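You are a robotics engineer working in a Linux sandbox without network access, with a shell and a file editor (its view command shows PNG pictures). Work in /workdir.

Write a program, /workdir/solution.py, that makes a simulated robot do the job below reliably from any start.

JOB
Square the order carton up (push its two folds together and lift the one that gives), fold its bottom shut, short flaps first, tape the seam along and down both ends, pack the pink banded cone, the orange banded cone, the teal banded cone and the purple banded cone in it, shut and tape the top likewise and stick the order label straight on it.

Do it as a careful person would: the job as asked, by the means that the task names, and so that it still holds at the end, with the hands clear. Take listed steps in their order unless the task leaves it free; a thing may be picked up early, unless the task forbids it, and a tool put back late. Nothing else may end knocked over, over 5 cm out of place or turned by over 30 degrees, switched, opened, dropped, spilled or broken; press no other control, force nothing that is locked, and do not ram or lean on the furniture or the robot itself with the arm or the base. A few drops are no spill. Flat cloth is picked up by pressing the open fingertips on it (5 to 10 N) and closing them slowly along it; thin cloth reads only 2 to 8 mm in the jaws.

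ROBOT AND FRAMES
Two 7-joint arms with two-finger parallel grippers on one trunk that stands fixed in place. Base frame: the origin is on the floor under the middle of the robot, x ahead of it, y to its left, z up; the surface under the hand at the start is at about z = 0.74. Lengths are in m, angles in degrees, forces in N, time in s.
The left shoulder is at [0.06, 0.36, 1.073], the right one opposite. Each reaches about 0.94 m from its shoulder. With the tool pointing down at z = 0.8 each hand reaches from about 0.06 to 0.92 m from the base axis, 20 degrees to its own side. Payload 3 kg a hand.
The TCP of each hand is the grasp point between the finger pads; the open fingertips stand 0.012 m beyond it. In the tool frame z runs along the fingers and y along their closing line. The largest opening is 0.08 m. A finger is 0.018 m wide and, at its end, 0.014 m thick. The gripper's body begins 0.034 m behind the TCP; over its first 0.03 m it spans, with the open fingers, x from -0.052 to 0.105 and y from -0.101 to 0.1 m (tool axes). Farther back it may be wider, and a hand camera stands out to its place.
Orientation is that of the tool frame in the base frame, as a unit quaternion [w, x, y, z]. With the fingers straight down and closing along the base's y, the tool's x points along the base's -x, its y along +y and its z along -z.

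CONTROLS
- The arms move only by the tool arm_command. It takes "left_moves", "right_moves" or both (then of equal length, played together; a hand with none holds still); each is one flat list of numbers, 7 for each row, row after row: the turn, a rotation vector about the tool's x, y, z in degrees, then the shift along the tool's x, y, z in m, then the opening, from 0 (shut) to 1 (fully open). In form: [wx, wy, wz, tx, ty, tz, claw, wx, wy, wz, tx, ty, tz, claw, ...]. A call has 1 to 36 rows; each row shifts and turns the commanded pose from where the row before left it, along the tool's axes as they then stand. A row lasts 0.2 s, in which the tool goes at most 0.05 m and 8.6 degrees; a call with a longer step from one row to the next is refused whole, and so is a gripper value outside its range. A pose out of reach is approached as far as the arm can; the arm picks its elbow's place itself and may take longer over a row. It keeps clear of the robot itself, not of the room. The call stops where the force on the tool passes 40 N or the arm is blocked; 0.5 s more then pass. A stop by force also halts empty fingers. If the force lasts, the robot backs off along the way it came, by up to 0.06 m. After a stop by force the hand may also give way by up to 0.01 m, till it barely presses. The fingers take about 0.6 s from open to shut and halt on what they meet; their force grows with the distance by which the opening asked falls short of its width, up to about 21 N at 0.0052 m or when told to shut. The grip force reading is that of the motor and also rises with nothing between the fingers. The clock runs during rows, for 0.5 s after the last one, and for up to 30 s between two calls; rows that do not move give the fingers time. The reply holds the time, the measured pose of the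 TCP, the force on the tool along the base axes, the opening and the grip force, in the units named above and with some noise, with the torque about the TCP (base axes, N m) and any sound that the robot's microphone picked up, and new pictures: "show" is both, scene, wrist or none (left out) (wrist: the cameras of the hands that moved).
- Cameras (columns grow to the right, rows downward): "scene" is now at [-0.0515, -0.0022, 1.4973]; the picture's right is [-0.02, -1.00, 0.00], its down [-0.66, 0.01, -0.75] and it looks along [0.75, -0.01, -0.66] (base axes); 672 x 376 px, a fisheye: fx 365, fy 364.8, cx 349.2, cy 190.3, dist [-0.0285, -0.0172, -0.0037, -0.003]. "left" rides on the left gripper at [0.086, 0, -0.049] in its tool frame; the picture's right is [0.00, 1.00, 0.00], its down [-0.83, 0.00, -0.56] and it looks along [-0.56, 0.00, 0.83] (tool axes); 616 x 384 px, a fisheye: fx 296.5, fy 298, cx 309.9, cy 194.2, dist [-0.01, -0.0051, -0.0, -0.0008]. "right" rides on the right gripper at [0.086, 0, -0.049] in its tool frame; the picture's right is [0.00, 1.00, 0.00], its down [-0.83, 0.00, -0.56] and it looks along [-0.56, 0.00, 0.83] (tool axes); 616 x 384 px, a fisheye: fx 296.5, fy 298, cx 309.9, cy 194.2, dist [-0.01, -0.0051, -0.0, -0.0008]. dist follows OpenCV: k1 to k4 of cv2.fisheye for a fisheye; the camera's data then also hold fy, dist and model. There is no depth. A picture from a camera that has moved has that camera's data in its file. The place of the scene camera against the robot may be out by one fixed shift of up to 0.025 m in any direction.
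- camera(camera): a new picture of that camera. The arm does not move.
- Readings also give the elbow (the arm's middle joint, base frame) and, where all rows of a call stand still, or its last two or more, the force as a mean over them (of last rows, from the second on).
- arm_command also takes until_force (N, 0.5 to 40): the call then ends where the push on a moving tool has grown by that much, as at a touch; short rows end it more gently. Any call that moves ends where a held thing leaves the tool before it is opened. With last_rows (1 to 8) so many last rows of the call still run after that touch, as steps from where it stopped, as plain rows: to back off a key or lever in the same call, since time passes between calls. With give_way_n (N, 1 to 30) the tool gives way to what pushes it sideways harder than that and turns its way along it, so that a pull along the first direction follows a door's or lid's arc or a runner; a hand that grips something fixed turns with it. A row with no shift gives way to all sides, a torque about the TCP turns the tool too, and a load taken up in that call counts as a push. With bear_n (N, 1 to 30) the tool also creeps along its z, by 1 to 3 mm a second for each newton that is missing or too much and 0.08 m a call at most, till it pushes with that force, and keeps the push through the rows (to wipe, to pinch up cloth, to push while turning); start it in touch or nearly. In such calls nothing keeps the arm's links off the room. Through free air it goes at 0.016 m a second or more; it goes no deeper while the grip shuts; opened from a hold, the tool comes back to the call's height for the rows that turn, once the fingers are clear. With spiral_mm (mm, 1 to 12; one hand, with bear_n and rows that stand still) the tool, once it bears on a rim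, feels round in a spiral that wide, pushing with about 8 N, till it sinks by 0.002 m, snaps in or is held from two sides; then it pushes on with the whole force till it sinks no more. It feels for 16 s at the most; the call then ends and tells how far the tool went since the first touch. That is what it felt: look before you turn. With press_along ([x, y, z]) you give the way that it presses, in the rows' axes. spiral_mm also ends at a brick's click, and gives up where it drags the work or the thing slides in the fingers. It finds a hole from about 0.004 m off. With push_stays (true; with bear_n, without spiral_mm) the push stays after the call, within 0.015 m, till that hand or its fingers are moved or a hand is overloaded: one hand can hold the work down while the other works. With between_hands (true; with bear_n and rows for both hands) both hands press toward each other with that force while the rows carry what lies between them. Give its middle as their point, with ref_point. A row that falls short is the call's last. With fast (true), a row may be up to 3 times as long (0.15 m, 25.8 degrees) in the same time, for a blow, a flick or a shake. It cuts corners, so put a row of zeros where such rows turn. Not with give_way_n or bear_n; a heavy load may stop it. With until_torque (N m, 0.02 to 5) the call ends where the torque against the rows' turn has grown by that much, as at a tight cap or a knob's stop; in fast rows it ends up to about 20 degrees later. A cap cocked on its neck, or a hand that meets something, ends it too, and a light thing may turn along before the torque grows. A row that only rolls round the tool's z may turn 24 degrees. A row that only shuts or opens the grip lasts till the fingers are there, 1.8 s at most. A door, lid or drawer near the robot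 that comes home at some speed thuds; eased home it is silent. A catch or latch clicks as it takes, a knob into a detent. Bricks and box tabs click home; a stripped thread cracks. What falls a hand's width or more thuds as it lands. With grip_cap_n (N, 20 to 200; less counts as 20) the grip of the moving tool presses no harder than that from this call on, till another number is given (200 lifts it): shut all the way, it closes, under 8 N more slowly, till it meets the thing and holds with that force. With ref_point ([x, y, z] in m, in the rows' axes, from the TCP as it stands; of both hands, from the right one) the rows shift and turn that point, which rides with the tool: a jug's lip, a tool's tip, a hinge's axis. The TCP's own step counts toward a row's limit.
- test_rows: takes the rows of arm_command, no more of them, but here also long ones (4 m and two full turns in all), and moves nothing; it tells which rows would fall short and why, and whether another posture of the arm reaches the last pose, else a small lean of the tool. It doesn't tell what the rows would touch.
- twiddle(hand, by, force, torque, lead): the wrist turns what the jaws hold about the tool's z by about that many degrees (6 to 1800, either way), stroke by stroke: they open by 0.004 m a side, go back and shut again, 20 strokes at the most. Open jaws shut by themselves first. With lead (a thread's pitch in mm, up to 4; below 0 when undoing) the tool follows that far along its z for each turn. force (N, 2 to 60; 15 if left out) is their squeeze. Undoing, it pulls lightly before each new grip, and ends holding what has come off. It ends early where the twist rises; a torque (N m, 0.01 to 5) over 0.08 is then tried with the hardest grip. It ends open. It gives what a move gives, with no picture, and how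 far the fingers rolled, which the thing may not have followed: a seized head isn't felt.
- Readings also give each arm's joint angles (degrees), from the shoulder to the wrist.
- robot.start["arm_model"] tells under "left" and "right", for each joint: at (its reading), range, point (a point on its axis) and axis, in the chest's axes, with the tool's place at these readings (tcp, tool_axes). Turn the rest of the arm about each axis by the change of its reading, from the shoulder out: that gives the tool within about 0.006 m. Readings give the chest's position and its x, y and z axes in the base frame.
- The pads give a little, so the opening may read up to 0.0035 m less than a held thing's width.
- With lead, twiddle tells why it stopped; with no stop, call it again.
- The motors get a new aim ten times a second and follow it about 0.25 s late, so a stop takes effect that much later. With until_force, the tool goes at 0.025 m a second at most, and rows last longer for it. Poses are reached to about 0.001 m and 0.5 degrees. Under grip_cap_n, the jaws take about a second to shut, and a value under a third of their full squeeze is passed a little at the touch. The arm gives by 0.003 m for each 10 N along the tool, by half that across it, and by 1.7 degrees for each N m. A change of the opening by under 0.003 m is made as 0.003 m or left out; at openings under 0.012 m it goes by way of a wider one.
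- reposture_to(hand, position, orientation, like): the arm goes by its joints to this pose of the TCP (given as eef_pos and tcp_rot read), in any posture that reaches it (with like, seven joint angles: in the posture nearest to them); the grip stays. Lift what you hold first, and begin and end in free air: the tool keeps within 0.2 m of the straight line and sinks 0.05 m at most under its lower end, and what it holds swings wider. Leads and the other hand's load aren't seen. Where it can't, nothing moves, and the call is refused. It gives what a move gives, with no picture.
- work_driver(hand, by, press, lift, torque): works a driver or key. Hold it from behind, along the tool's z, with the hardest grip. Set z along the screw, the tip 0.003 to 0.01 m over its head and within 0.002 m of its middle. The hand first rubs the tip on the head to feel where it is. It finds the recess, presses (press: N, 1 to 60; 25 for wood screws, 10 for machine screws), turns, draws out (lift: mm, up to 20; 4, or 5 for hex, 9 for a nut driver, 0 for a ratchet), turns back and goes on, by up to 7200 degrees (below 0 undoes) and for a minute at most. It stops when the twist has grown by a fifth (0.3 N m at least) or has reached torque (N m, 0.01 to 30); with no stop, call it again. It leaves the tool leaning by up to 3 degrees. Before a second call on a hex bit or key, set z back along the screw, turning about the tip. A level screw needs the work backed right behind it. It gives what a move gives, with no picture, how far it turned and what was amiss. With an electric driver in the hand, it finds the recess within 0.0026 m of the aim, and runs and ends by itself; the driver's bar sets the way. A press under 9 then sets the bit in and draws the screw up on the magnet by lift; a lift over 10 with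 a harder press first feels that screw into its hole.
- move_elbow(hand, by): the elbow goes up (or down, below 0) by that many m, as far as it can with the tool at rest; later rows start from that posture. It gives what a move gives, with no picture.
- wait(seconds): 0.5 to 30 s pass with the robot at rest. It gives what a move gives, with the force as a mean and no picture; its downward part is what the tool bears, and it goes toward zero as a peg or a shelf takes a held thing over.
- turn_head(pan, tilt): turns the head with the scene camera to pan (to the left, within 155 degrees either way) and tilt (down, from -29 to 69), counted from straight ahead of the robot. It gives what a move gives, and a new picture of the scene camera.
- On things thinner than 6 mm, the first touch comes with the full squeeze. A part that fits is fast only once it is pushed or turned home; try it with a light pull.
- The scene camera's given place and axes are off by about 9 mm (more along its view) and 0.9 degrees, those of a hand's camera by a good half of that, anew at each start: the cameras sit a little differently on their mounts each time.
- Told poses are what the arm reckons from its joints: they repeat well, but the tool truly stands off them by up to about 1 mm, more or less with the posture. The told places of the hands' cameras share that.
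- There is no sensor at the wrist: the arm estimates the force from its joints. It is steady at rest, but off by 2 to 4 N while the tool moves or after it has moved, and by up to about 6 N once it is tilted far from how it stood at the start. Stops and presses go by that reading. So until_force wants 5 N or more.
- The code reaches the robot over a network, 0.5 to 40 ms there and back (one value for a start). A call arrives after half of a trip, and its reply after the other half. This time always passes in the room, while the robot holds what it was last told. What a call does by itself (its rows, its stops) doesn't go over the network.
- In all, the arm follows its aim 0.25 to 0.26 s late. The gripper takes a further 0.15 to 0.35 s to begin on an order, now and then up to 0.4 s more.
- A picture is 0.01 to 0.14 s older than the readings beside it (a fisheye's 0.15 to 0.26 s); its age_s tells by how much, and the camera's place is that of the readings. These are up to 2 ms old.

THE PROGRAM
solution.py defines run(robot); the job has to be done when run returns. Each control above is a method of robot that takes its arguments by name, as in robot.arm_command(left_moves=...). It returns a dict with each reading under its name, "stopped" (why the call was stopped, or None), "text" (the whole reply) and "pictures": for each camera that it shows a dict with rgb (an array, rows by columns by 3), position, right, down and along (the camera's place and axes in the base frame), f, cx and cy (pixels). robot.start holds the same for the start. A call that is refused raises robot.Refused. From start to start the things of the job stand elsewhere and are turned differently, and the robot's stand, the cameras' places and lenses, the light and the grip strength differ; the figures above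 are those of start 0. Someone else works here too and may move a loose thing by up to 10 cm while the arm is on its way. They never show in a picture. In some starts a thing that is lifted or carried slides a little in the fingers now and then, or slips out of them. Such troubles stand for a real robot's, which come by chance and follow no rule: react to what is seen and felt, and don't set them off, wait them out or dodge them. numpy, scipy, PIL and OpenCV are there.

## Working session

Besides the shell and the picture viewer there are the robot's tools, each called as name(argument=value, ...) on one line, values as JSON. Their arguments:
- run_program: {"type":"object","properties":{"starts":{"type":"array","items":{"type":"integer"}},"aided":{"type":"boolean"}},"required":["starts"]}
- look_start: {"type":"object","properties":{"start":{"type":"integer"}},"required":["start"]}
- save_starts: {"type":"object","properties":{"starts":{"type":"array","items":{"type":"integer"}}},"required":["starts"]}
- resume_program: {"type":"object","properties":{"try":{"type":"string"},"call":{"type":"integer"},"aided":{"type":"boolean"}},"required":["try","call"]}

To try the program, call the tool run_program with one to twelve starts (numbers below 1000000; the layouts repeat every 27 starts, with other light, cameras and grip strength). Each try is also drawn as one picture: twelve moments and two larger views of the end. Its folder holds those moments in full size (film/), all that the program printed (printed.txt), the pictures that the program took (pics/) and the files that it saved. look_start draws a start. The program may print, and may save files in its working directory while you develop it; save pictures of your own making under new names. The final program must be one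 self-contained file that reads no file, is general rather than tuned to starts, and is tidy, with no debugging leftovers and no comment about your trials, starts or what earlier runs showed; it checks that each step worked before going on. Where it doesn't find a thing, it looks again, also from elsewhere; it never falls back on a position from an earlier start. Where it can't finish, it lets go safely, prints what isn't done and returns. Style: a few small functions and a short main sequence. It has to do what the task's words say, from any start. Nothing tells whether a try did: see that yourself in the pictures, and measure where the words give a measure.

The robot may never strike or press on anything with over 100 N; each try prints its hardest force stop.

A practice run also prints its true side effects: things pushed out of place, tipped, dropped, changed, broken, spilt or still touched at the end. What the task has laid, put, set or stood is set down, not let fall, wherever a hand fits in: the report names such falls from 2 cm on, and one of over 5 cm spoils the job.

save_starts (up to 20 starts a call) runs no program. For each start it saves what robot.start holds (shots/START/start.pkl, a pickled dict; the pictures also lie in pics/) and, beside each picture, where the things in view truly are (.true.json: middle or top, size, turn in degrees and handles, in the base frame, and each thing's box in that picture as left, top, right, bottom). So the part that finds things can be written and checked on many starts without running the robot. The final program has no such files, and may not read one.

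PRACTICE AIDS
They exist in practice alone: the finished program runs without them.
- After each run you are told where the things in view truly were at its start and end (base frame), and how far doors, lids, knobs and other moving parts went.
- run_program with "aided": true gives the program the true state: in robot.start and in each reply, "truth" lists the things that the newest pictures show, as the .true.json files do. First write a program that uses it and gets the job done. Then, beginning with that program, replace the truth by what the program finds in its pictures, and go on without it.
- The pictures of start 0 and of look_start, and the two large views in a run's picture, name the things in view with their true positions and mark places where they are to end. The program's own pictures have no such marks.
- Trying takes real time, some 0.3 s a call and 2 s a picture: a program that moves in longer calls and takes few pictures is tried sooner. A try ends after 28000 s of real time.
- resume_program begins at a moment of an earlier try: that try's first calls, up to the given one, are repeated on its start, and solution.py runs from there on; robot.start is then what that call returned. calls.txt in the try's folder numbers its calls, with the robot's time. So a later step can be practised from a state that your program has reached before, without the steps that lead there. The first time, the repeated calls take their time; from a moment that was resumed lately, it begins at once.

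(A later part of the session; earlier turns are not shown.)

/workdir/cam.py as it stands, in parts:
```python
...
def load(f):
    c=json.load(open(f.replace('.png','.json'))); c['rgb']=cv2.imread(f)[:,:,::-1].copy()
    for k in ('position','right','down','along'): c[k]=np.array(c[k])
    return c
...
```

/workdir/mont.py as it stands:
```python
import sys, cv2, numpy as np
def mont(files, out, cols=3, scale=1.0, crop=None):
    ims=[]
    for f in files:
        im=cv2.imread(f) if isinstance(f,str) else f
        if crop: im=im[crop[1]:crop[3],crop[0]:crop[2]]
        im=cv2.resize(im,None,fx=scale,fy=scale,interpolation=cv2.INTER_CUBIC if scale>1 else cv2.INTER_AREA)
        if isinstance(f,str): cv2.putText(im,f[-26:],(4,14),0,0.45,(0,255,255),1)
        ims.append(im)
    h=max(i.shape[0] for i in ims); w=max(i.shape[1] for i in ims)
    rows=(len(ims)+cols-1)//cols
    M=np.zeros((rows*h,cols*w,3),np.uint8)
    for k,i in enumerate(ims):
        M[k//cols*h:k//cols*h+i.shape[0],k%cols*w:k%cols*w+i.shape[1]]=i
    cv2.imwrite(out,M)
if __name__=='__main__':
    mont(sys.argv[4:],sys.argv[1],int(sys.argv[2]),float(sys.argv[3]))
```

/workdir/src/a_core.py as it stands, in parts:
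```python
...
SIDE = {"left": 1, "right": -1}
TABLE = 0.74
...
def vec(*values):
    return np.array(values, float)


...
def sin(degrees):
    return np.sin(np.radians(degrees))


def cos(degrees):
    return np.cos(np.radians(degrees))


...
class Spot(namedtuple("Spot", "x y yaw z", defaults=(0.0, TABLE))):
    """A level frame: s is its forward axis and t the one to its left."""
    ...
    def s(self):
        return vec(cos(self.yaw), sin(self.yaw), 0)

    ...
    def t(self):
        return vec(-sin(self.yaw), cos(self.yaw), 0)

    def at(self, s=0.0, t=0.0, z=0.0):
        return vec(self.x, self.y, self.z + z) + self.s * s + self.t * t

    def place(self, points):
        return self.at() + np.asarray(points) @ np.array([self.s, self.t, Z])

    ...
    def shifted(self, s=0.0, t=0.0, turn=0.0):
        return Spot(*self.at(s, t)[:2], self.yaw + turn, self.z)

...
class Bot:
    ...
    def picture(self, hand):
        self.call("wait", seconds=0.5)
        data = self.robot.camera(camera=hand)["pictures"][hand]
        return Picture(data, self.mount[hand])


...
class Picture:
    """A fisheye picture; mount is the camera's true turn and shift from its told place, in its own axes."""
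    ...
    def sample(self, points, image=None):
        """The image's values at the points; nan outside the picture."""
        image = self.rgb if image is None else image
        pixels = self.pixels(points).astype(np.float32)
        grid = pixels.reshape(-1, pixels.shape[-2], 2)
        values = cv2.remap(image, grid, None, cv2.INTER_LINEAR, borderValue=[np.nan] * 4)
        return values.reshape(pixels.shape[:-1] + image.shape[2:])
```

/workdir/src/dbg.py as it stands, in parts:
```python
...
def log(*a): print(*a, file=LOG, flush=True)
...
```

```bash
cd /workdir; cat dev/e3.py dev/e2.py dev/s3.py | head -80; python3 mont.py v/a.png 3 0.9 runs/047_start2/pics/0{08_left,14_left,20_left,10_right,16_right,22_right}.png runs/047_start12/pics/0{08_left,14_left,20_left,10_right,16_right,22_right}.png; python3 -c "
import pickle
d=pickle.load(open('runs/047_start2/p001__left.pkl','rb'))
print({k:v for k,v in d['data'].items() if k!='rgb'})
d2=pickle.load(open('runs/047_start2/p002__right.pkl','rb'))
T={**d['truth'],**d2['truth']}
for k,v in T.items(): print(v)
"
```

```text
ROLLER=A(-.182,-.033,0)
def gp(c,lean):
    R=rot(Y,lean)@frame(-Y,Z); return c-R@ROLLER,R
def st(b):
    r=b.r.wait(seconds=.5); print('     F',r['left_force'],'T',r['left_torque'],r['left_opening'])
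def run(robot):
    b = Bot(robot); b.claw['left']=0
    p,R=look_pose(A(.63,-.09,.885),A(.63,.1,.79),Y+Z)
    b.mv('right',A(p[0],p[1]-.05,1.0),R)
    c=A(.58,.11,.7525+.013)
    b.mv('left',*gp(c+Z*.01,15),step=.03); st(b)
    b.mv('right',p,R,show='wrist')
    b.mv('left',*gp(c-Z*.01,15),until_force=6); st(b)
    p0,R0=b.pose('left'); c=p0+R0@ROLLER; print(c)
    b.mv('left',*gp(c-Z*.002,15)); st(b); b.pic('right')
    for d in (.01,.03,.06):
        b.mv('left',b.pose('left')[0]+X*(.01 if d<.02 else .03),None,step=.005); st(b); b.pic('right')
    b.mv('left',b.pose('left')[0]+X*.02+Z*.02,None,step=.005); st(b); b.pic('right'); b.tr('inside'); b.tr('tape')
    p0,R0=b.pose('left'); c=p0+R0@ROLLER
    for l in (0,-20,-35):
        b.mv('left',*gp(c,l),step=.01); st(b); b.pic('right')
    b.mv('left',b.pose('left')[0]+X*.02+Z*.02,None,step=.005); st(b); b.pic('right');b.pic('scene'); b.tr('inside'); b.tr('tape')
def run(robot):
    b = Bot(robot)
    u=rot(Z,-89)@X
    RL=frame(-Z,-u); RR=frame(-Z,u)
    print(robot.start['text'])
    b.mv('right',None,None); b.mv('right',None,None)
    walls(b)
    p0=b.pose('right')[0]; a0=np.radians(13.2)
    def at(a): a=np.radians(a); return p0+.15*(u*(np.cos(a)-np.cos(a0))+Z*(np.sin(a)-np.sin(a0)))
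    for a in (20,30,45):
        b.mv('right',at(a),RR,step=.005); r=robot.wait(seconds=.5); print(r['right_force'],r['left_force'])
        walls(b)
    b.mv('right',at(45)+u*.02,RR,step=.005); walls(b)
    b.mv('right',at(45),RR,step=.005); walls(b)
    b.mv('left',b.pose('left')[0]-u*.01)
    b.mv('left',b.pose('left')[0]+Z*.2-u*.02); walls(b)
    for a in (60,75,90,105,120):
        b.mv('right',at(a)-Z*.005,RR,step=.005); r=robot.wait(seconds=.5); print(r['right_force'],r['left_force'])
        walls(b)
    b.mv('right',b.pose('right')[0]+u*.1,RR,step=.01); walls(b)
    robot.wait(seconds=10); walls(b)
exec(open('/workdir/dev/off.py').read())
def holder(c,s,t,sh,kap,lam,camup):
    d=rot(Z,kap)@s; z=d*sd(lam)-Z*cd(lam); R=frame(z,d if camup else -d); return tip(c+s*sh+Z*(.002+.009*sd(lam)),R)
for top in (.937,.865):
  for xc,yc,psi in ((.6,.05,15),(.6,.05,25),(.56,.05,15),(.63,.05,10)):
    c=A(xc,yc,top); s=rot(Z,psi)@X; t=np.cross(Z,s)
    G={}
    for ln in (-30,0,20):
        P=[gun_pose(c-s*.122-Z*.055,t,ln),gun_pose(c-s*.09+Z*.015,t,ln)]
        G[ln]=[(spheres(L,q,-1,.022),gun_spheres(*p),margin(L,q),e) for (q,e),p in zip(chain(L,P),P)]
    print(top,xc,yc,psi,'L',{k:[(int(g[2]),int(g[3]*1000)) for g in v] for k,v in G.items()})
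    for kap,lam,up in ((55,48,1),(65,48,1),(45,35,0),(55,35,0),(-45,25,1)):
        p,R=holder(c,s,t,.06,kap,lam if kap>0 else -lam,up); q,e=R_.best(p,R); S=spheres(R_,q)
        print('     ',kap,lam,up,np.round(q),int(e*1000),{k:(int(1000*min(gapS(S,g[0]) for g in v)),int(1000*min(gapS(S,g[1]) for g in v))) for k,v in G.items()})
{'position': array([0.4295, 0.25  , 1.27  ]), 'right': array([ 0.0019,  0.9984, -0.0565]), 'down': array([0.9307, 0.0189, 0.3653]), 'along': array([ 0.3657, -0.0534, -0.9292]), 'f': 296.5, 'cx': 309.9, 'cy': 194.2, 'fy': 298.0, 'dist': array([-0.01  , -0.0051, -0.    , -0.0008]), 'model': 'fisheye', 'age_s': 0.245}
{'name': 'pink banded cone', 'centre': [0.403, -0.099, 0.787], 'size': [0.046, 0.044, 0.095], 'yaw': 62.0, 'tilt': 0, 'foot_top_z': [0.74, 0.835]}
{'name': 'order carton inside', 'top': [0.525, 0.224, 0.818], 'size': [0.198, 0.138], 'yaw': -82.0}
{'name': 'orange banded cone', 'centre': [0.569, -0.296, 0.787], 'size': [0.046, 0.044, 0.095], 'yaw': 65.0, 'tilt': 0, 'foot_top_z': [0.74, 0.835]}
{'name': 'teal banded cone', 'centre': [0.474, -0.107, 0.787], 'size': [0.046, 0.044, 0.095], 'yaw': 177.0, 'tilt': 0, 'foot_top_z': [0.74, 0.835]}
{'name': 'purple banded cone', 'centre': [0.438, -0.224, 0.787], 'size': [0.046, 0.044, 0.095], 'yaw': -66.0, 'tilt': 0, 'foot_top_z': [0.74, 0.835]}
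{'name': 'order label', 'centre': [0.659, -0.127, 0.815], 'size': [0.076, 0.114, 0.0], 'yaw': -96.0, 'tilt': 0, 'foot_top_z': [0.814, 0.816]}
```

View /workdir/v/a.png

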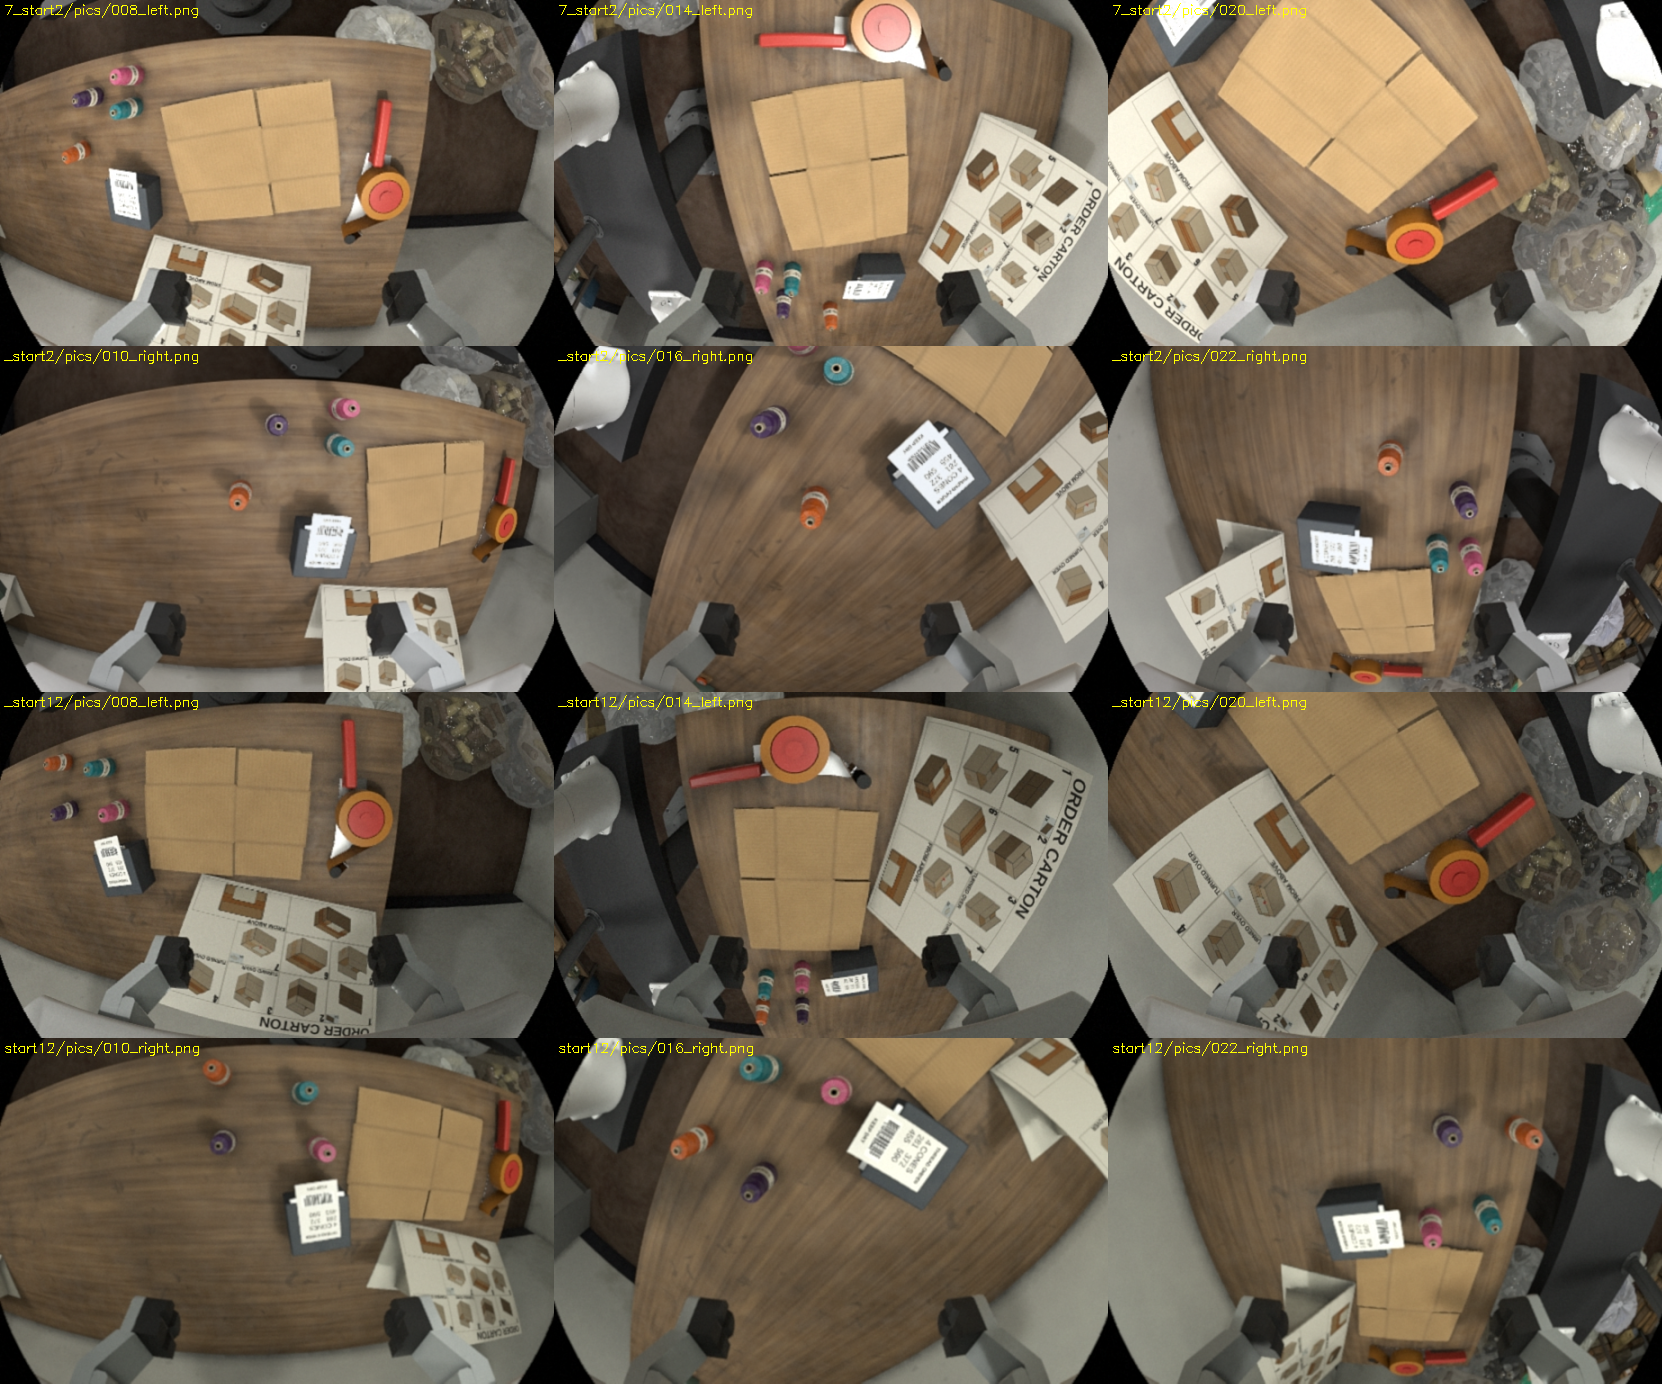

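```bash
cd /workdir; cat > src/b_see.py <<'EOF'

def level_grid(z, step, xs=(0.25, 1.0), ys=(-0.75, 0.7)):
    x, y = np.meshgrid(np.arange(*xs, step), np.arange(*ys, step), indexing="ij")
    return np.stack([x, y, np.full_like(x, z)], -1)


def blur(image, width):
    return cv2.GaussianBlur(np.asarray(image, np.float32), (0, 0), width)


def grain(picture, grid, width):
    """The table's grain on the grid, how it changes with the camera's mount, and where it is seen."""
    rgb = np.nan_to_num(picture.sample(grid)) + 1
    colour = np.log(rgb)
    rays = grid - picture.eye
    steep = -rays[..., 2] > 0.6 * np.linalg.norm(rays, axis=-1)
    off = np.abs(colour - np.median(colour[steep & (rgb.min(-1) > 8)], 0))
    tint = colour[..., 0] - colour[..., 2]
    wood = steep & (off.max(-1) < 0.55) & (np.abs(blur(tint, 1) - np.median(tint[steep])) < 0.22)
    wood = ndimage.binary_erosion(wood, iterations=3)
    grey, weight = colour.mean(-1) * wood, wood + 1e-6
    fine = blur(grey, width) / blur(weight, width) - blur(grey, 3 * width) / blur(weight, 3 * width)
    slope = np.stack(np.gradient(fine, grid[1, 0, 0] - grid[0, 0, 0]), -1)
    pull = np.dstack([slope, -(slope * rays[..., :2]).sum(-1) / rays[..., 2]])
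    change = -np.dstack([np.cross(rays, pull) @ picture.axes, pull @ picture.axes])
    return fine, change, wood & (blur(wood, 1.5 * width) > 0.9)


def calibrate(bot, shots):
    """Finds how the hand cameras truly sit, by making the table's grain agree in all (hand, picture) shots."""
    hands, prior = list(SIDE), np.tile([1 / 0.008] * 3 + [1 / 0.005] * 3, 2) ** 2
    for step, width in [(0.006, 1.5)] * 4 + [(0.003, 1.5)] * 2 + [(0.003, 0.8)] * 3:
        grid = level_grid(TABLE, step)
        maps = [(hands.index(hand), *grain(Picture(shot.data, bot.mount[hand]), grid, width)) for hand, shot in shots]
        mounts = np.concatenate([bot.mount[hand] for hand in hands])
        normal, side = np.diag(prior), -prior * mounts
        for n, (a, fine_a, change_a, seen_a) in enumerate(maps):
            for b, fine_b, change_b, seen_b in maps[:n]:
                both = seen_a & seen_b
                error, jacobian = (fine_a - fine_b)[both], np.zeros((both.sum(), 2, 6))
                jacobian[:, a] += change_a[both]
                jacobian[:, b] -= change_b[both]
                jacobian = jacobian.reshape(-1, 12)
                weight = 0.02 / (0.012 ** 2 + error ** 2)
                normal, side = normal + jacobian.T * weight @ jacobian, side - jacobian.T @ (weight * error)
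        bot.mount.update(zip(hands, (mounts + 1.3 * np.linalg.solve(normal, side)).reshape(2, 6)))
EOF
cat > /tmp/lib.py <<'EOF'
import pickle, glob, sys, time, os
os.chdir('/workdir'); sys.path.append('/workdir')
for f in sorted(glob.glob('/workdir/src/[a-z]_*.py')): exec(compile(open(f).read(), f, 'exec'))
np.set_printoptions(precision=4, suppress=True, linewidth=200)
from mont import mont
def loadp(f, mount=None):
    d = pickle.load(open(f, 'rb')); p = Picture(d['data'], d['mount'] if mount is None else mount[d['hand']]); p.truth = d['truth']; p.hand = d['hand']; return p
class Fake:
    def __init__(s): s.mount = {h: np.zeros(6) for h in SIDE}
def bgr(a): return np.ascontiguousarray(np.clip(np.nan_to_num(a), 0, 255).astype(np.uint8)[..., ::-1])
EOF
cat > /tmp/c1.py <<'EOF'
exec(open('/tmp/lib.py').read())
M={}
for d in sorted(glob.glob('runs/047_*')):
    P=[loadp(f) for f in sorted(glob.glob(d+'/p0*.pkl'))]; b=Fake(); t=time.time()
    calibrate(b,[(p.hand,p) for p in P]); m1={h:v.copy() for h,v in b.mount.items()}; M[d]=m1
    print(d, '%.1f'%(time.time()-t), *[np.round(b.mount[h]*1000,1) for h in SIDE])
    calibrate(b,[(p.hand,p) for p in P]); print('      again', *[np.round((b.mount[h]-m1[h])*1000,1) for h in SIDE])
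pickle.dump(M,open('/tmp/mounts.pkl','wb'))
EOF
python3 /tmp/c1.py
```

```text
runs/047_start10 1.9 [  5.   -2.6  -3.5   6.2  -1.5 -10.7] [-8.2  4.6 -6.2  0.4  0.6  5.9]
      again [ 0.1  0.2  0.  -0.1  0.1 -0.3] [ 0.  -0.3  0.1  0.1  0.1 -0. ]
runs/047_start12 1.7 [  4.5  -2.2   7.9   6.    3.5 -13.8] [ 2.6 -3.2  6.7  0.5  0.7  8.1]
      again [ 0.4 -0.2 -0.5 -1.  -0.3  2.1] [ 0.2  0.3 -0.2 -0.1 -0.2  2.1]
runs/047_start13 1.7 [ 8.1  1.2 -2.1  0.5 -5.7 -1.8] [-10.9  -6.   14.    4.1   0.3   6.6]
      again [ 0.6 -2.4  0.4  1.4  0.5  1.9] [-0.1 -1.1  1.4  0.4 -0.1  0.8]
runs/047_start2 2.0 [  1.9  -1.2 -16.6  -3.8  -9.1   6.5] [-2.5  0.4 -0.2  2.3 -2.8  0.7]
      again [-0.4 -1.5 -1.1  0.7 -1.   2.2] [ 0.2  0.6 -0.4 -0.2 -0.2  1.7]
runs/047_start23 1.8 [ 6.5  0.5  3.2  1.5 -5.8 -0.6] [-2.   2.  -3.7  2.4 -1.7  5.6]
      again [ 0.1 -0.5 -0.4  0.2 -0.2  1. ] [ 0.   0.2 -0.2 -0.1 -0.1  0.9]
runs/047_start25 1.8 [ 2.9 -6.2 -5.   3.8 -2.1  2.7] [-2.6  0.9 -2.6  1.9  0.8 -1.8]
      again [ 0.4 -0.1 -0.2  0.   0.2  0. ] [ 0.1  0.1 -0.4  0.   0.1 -0. ]
runs/047_start26 1.7 [ 1.9  1.6 -4.4  2.7  1.5 13.3] [-7.  -9.2  8.   6.2  0.5  2.1]
      again [ 0.2 -0.1  0.5  0.1  0.3  0.2] [-0.1 -0.5  1.1  0.1 -0.1  0.3]
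runs/047_start6 1.7 [ -3.1  -0.5 -17.6   5.6  -3.1  12. ] [ 2.1 12.2  1.3  3.4 -4.9  5.7]
      again [-0.1 -0.9 -1.4  0.4 -0.9  3.6] [ 0.4  1.2 -1.4 -0.4 -0.2  2.2]
```

```bash
cd /workdir; cat > /tmp/c2.py <<'EOF'
exec(open('/tmp/lib.py').read())
T0=pickle.load(open('truth0.pkl','rb'))
from collections import Counter
print(type(T0), Counter(n for s in (T0.values() if isinstance(T0,dict) else T0) for n in (s if isinstance(s,dict) else [t['name'] for t in s])))
M=pickle.load(open('/tmp/mounts.pkl','rb'))
ims=[]
for d in sorted(M)[:4]:
    P=[loadp(f,M[d]) for f in sorted(glob.glob(d+'/p0*.pkl'))]; T={}
    for p in P: T.update(p.truth)
    g=[t for n,t in T.items() if 'gun' in n or 'dispenser' in n]; 
    if not ims: print(T.keys(), g)
    g=g[0]; s=Spot(*g['centre'][:2],g['yaw'])
    G=level_grid(0,.001,(-.17,.17),(-.09,.09))
    for p in (P[0],P[2]): ims.append(bgr(p.sample(s.place(G+Z*.045))))
    l=T['order label']; s=Spot(*l['centre'][:2],l['yaw']+90)
    for p in (P[1],P[3]): ims.append(bgr(p.sample(s.place(G+Z*.075))))
mont(ims,'v/a.png',8,1.1)
EOF
python3 /tmp/c2.py
```

```text
<class 'dict'> Counter({'pink banded cone': 27, 'order carton inside': 27, 'orange banded cone': 27, 'teal banded cone': 27, 'purple banded cone': 27, 'order label': 27, 'order carton left wall': 27, 'order carton left top flap': 27, 'order carton back wall': 27, 'order carton left bottom flap': 26, 'order carton front bottom flap': 26, 'order carton back bottom flap': 26, 'order carton front top flap': 23, 'order carton back top flap': 19, 'order carton right wall': 19, 'label feeder': 16, 'red tape gun': 14, 'order carton right bottom flap': 14, 'leaflet': 3, 'order carton right top flap': 1})
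dict_keys(['pink banded cone', 'order carton inside', 'orange banded cone', 'teal banded cone', 'purple banded cone', 'order label', 'order carton', 'label feeder', 'red tape gun', 'order carton left top flap', 'order carton left wall', 'order carton front top flap', 'order carton back wall', 'order carton back bottom flap', 'order carton left bottom flap', 'order carton right bottom flap', 'order carton back top flap', 'order carton front bottom flap']) [{'name': 'red tape gun', 'centre': [0.576, 0.427, 0.769], 'size': [0.307, 0.125, 0.058], 'yaw': 7.0, 'tilt': 0, 'foot_top_z': [0.74, 0.798], 'handles': [[0.485, 0.398, 0.769]]}]
```

View /workdir/v/a.png

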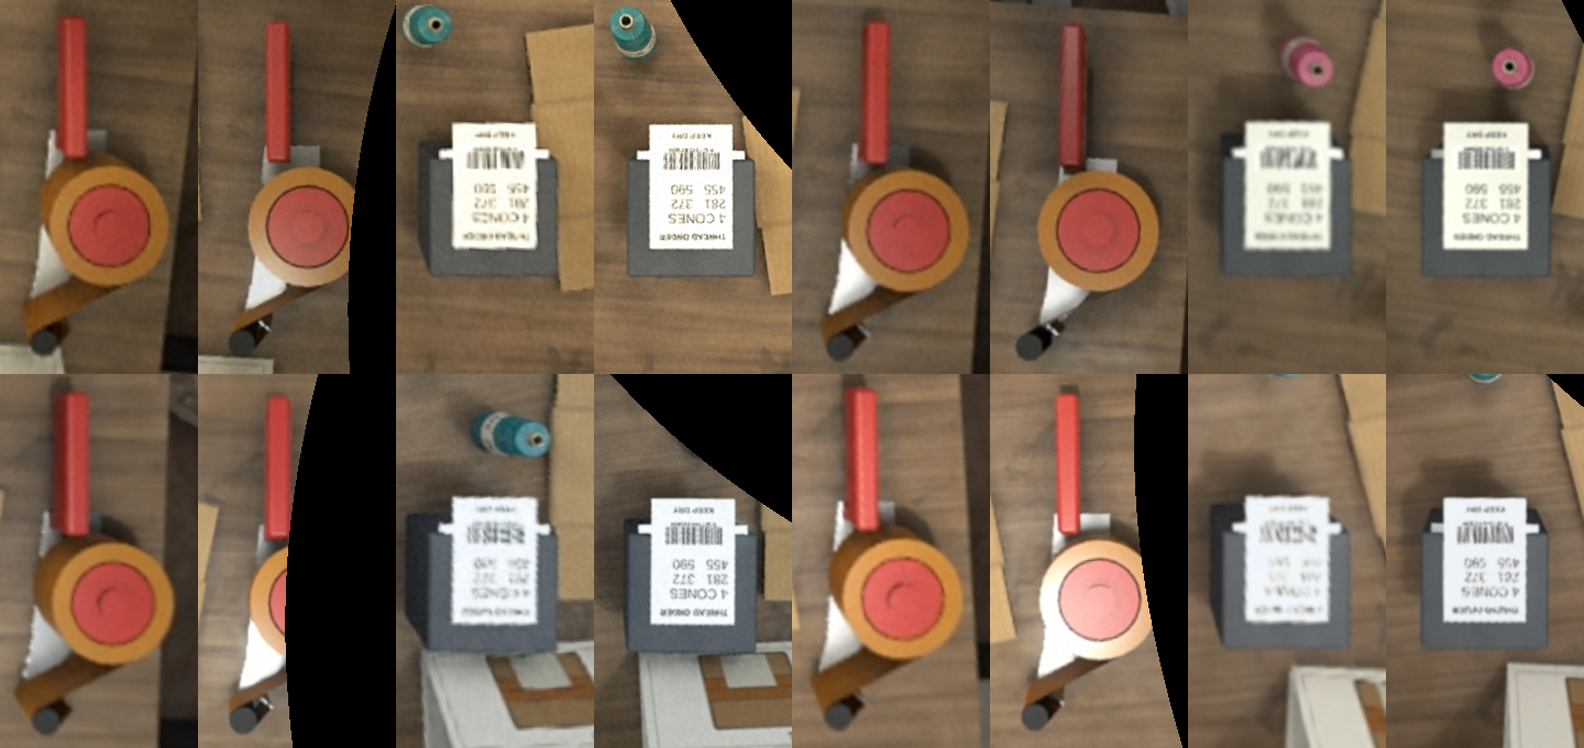

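```bash
cd /workdir; cat > /tmp/c3.py <<'EOF'
exec(open('/tmp/lib.py').read())
M=pickle.load(open('/tmp/mounts.pkl','rb'))
from collections import defaultdict
S=defaultdict(list)
for d in sorted(M):
    P=[loadp(f,M[d]) for f in sorted(glob.glob(d+'/p0*.pkl'))]; T={}
    for p in P: T.update(p.truth)
    for p in P:
        G=level_grid(TABLE,.01,(.45,.8),(-.6,.5)); c=p.sample(G).reshape(-1,3); c=c[(c.min(1)>8)]; wood=np.median(c,0); S['wood'].append(wood)
        def add(n,pts):
            c=p.sample(np.array(pts)[None])[0]; r=np.array(pts).mean(0)-p.eye
            if not np.isnan(c).any() and -r[2]>.65*np.linalg.norm(r): S[n].append(np.log(np.median(c,0)+1)-np.log(wood+1))
        ring=np.array([[cos(a),sin(a),0] for a in range(0,360,30)])
        for n in ('pink','orange','teal','purple'): add(n,vec(*T[n+' banded cone']['centre'][:2],.835)+ring*.011)
        g=T['red tape gun']; s=Spot(*g['centre'][:2],g['yaw'])
        add('hub',s.at(.0325,.0075,.055)+ring*.025); add('roll',s.at(.0325,.0075,.055)+ring*.046); add('handle',[s.at(x,-.018,.045) for x in np.arange(-.13,-.05,.01)])
        l=T['order label']; s=Spot(*l['centre'][:2],l['yaw']+90)
        add('label',[s.at(x,y,.075) for x in (-.04,.04) for y in (-.033,.033)]); add('feeder',[s.at(x,y,.075) for x in (0,.06) for y in (-.05,.05)])
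        i=T['order carton inside']; s=Spot(*i['top'][:2],i['yaw']+90).shifted(.055,-.075)
        add('carton',[s.at(x,y,.008) for x in (-.1,0,.1) for y in (-.14,0,.14)])
print('wood',np.percentile(S.pop('wood'),[0,50,100],axis=0))
for n,v in S.items():
    v=np.array(v); f=np.c_[v[:,0]-v[:,1],v[:,2]-v[:,1],v.mean(1)]
    print('%7s'%n,len(v),*[np.round(np.percentile(f[:,k],[0,10,50,90,100]),2) for k in range(3)])
EOF
python3 /tmp/c3.py
```

```text
wood [[ 88.7559  75.7593  61.5791]
 [127.4155 102.4097  83.5366]
 [211.4961 153.9375 114.2637]]
   teal 31 [-0.8  -0.69 -0.41 -0.18 -0.07] [-0.02  0.04  0.19  0.26  0.28] [-0.17 -0.04  0.09  0.2   0.25]
    hub 22 [0.15 0.35 0.67 0.87 0.91] [0.07 0.07 0.14 0.18 0.21] [-0.53 -0.34 -0.07  0.32  0.51]
   roll 19 [0.02 0.06 0.17 0.23 0.23] [-0.67 -0.61 -0.53 -0.32 -0.05] [-0.34 -0.15 -0.06  0.19  0.38]
 handle 24 [0.34 0.61 0.72 0.86 0.9 ] [0.03 0.08 0.12 0.16 0.17] [-0.56 -0.44 -0.14  0.1   0.12]
  label 32 [-0.25 -0.24 -0.21 -0.17 -0.15] [0.17 0.19 0.23 0.27 0.3 ] [0.41 0.7  0.89 1.05 1.07]
 feeder 31 [-0.27 -0.25 -0.24 -0.22 -0.21] [0.22 0.24 0.27 0.28 0.29] [-0.88 -0.16 -0.07  0.01  0.05]
 carton 28 [-0.02 -0.02 -0.    0.02  0.03] [-0.15 -0.13 -0.12 -0.09 -0.02] [0.04 0.22 0.31 0.36 0.37]
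   pink 28 [-0.01  0.03  0.27  0.38  0.45] [0.03 0.06 0.32 0.44 0.46] [-0.08  0.02  0.25  0.37  0.44]
 orange 28 [0.03 0.06 0.26 0.4  0.43] [-0.25 -0.19 -0.12 -0.06 -0.02] [-0.19 -0.03  0.09  0.2   0.26]
 purple 27 [-0.07 -0.06 -0.02  0.03  0.05] [0.06 0.22 0.37 0.51 0.54] [-0.26 -0.23 -0.06  0.01  0.05]
```

```bash
cd /workdir; cat > /tmp/c4.py <<'EOF'
exec(open('/tmp/lib.py').read())
M=pickle.load(open('/tmp/mounts.pkl','rb'))
ims=[]
COL={'pink':(19,13,.3,(255,100,200)),'purple':(55,25,.18,(150,0,255)),'teal':(182,35,.15,(0,255,255)),'orange':(-34,11,.5,(255,128,0)),'red':(-7,11,.45,(255,0,0)),'roll':(-63,10,.6,(255,255,0)),'carton':(-60,6,.3,(0,255,0))}
for d in sorted(M):
    P=[loadp(f,M[d]) for f in sorted(glob.glob(d+'/p0*.pkl'))]
    for p in P[:2]:
        G=level_grid(TABLE,.01,(.45,.8),(-.6,.5)); c=p.sample(G).reshape(-1,3); c=c[(c.min(1)>8)]; l=np.log(c+4); cast=np.median(l[:,[0,2]]-l[:,[1]],0)-[.21,-.23]
        l=np.log(blur(p.rgb,.7)+4); t=l[...,[0,2]]-l[...,[1]]-cast; hue=np.degrees(np.arctan2(t[...,1],t[...,0])); r=np.linalg.norm(t,axis=-1)
        im=p.rgb*.5
        for n,(h,w,r0,c) in COL.items(): im[(np.abs((hue-h+180)%360-180)<w)&(r>r0)]=c
        ims.append(bgr(im)[:300,60:560]); print(np.round(cast,2),end=' ')
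mont(ims,'v/a.png',4,.8)
EOF
python3 /tmp/c4.py
```

```text
[-0.01 -0.08] [ 0.02 -0.1 ] [-0.03 -0.03] [-0.03 -0.05] [-0.04  0.01] [-0.07  0.02] [-0.01 -0.04] [-0.02 -0.02] [ 0.01 -0.05] [ 0.   -0.02] [-0.04 -0.01] [-0.01 -0.01] [-0.05  0.02] [-0.05  0.01] [-0.03  0.03] [ 0.02 -0.01] 
```

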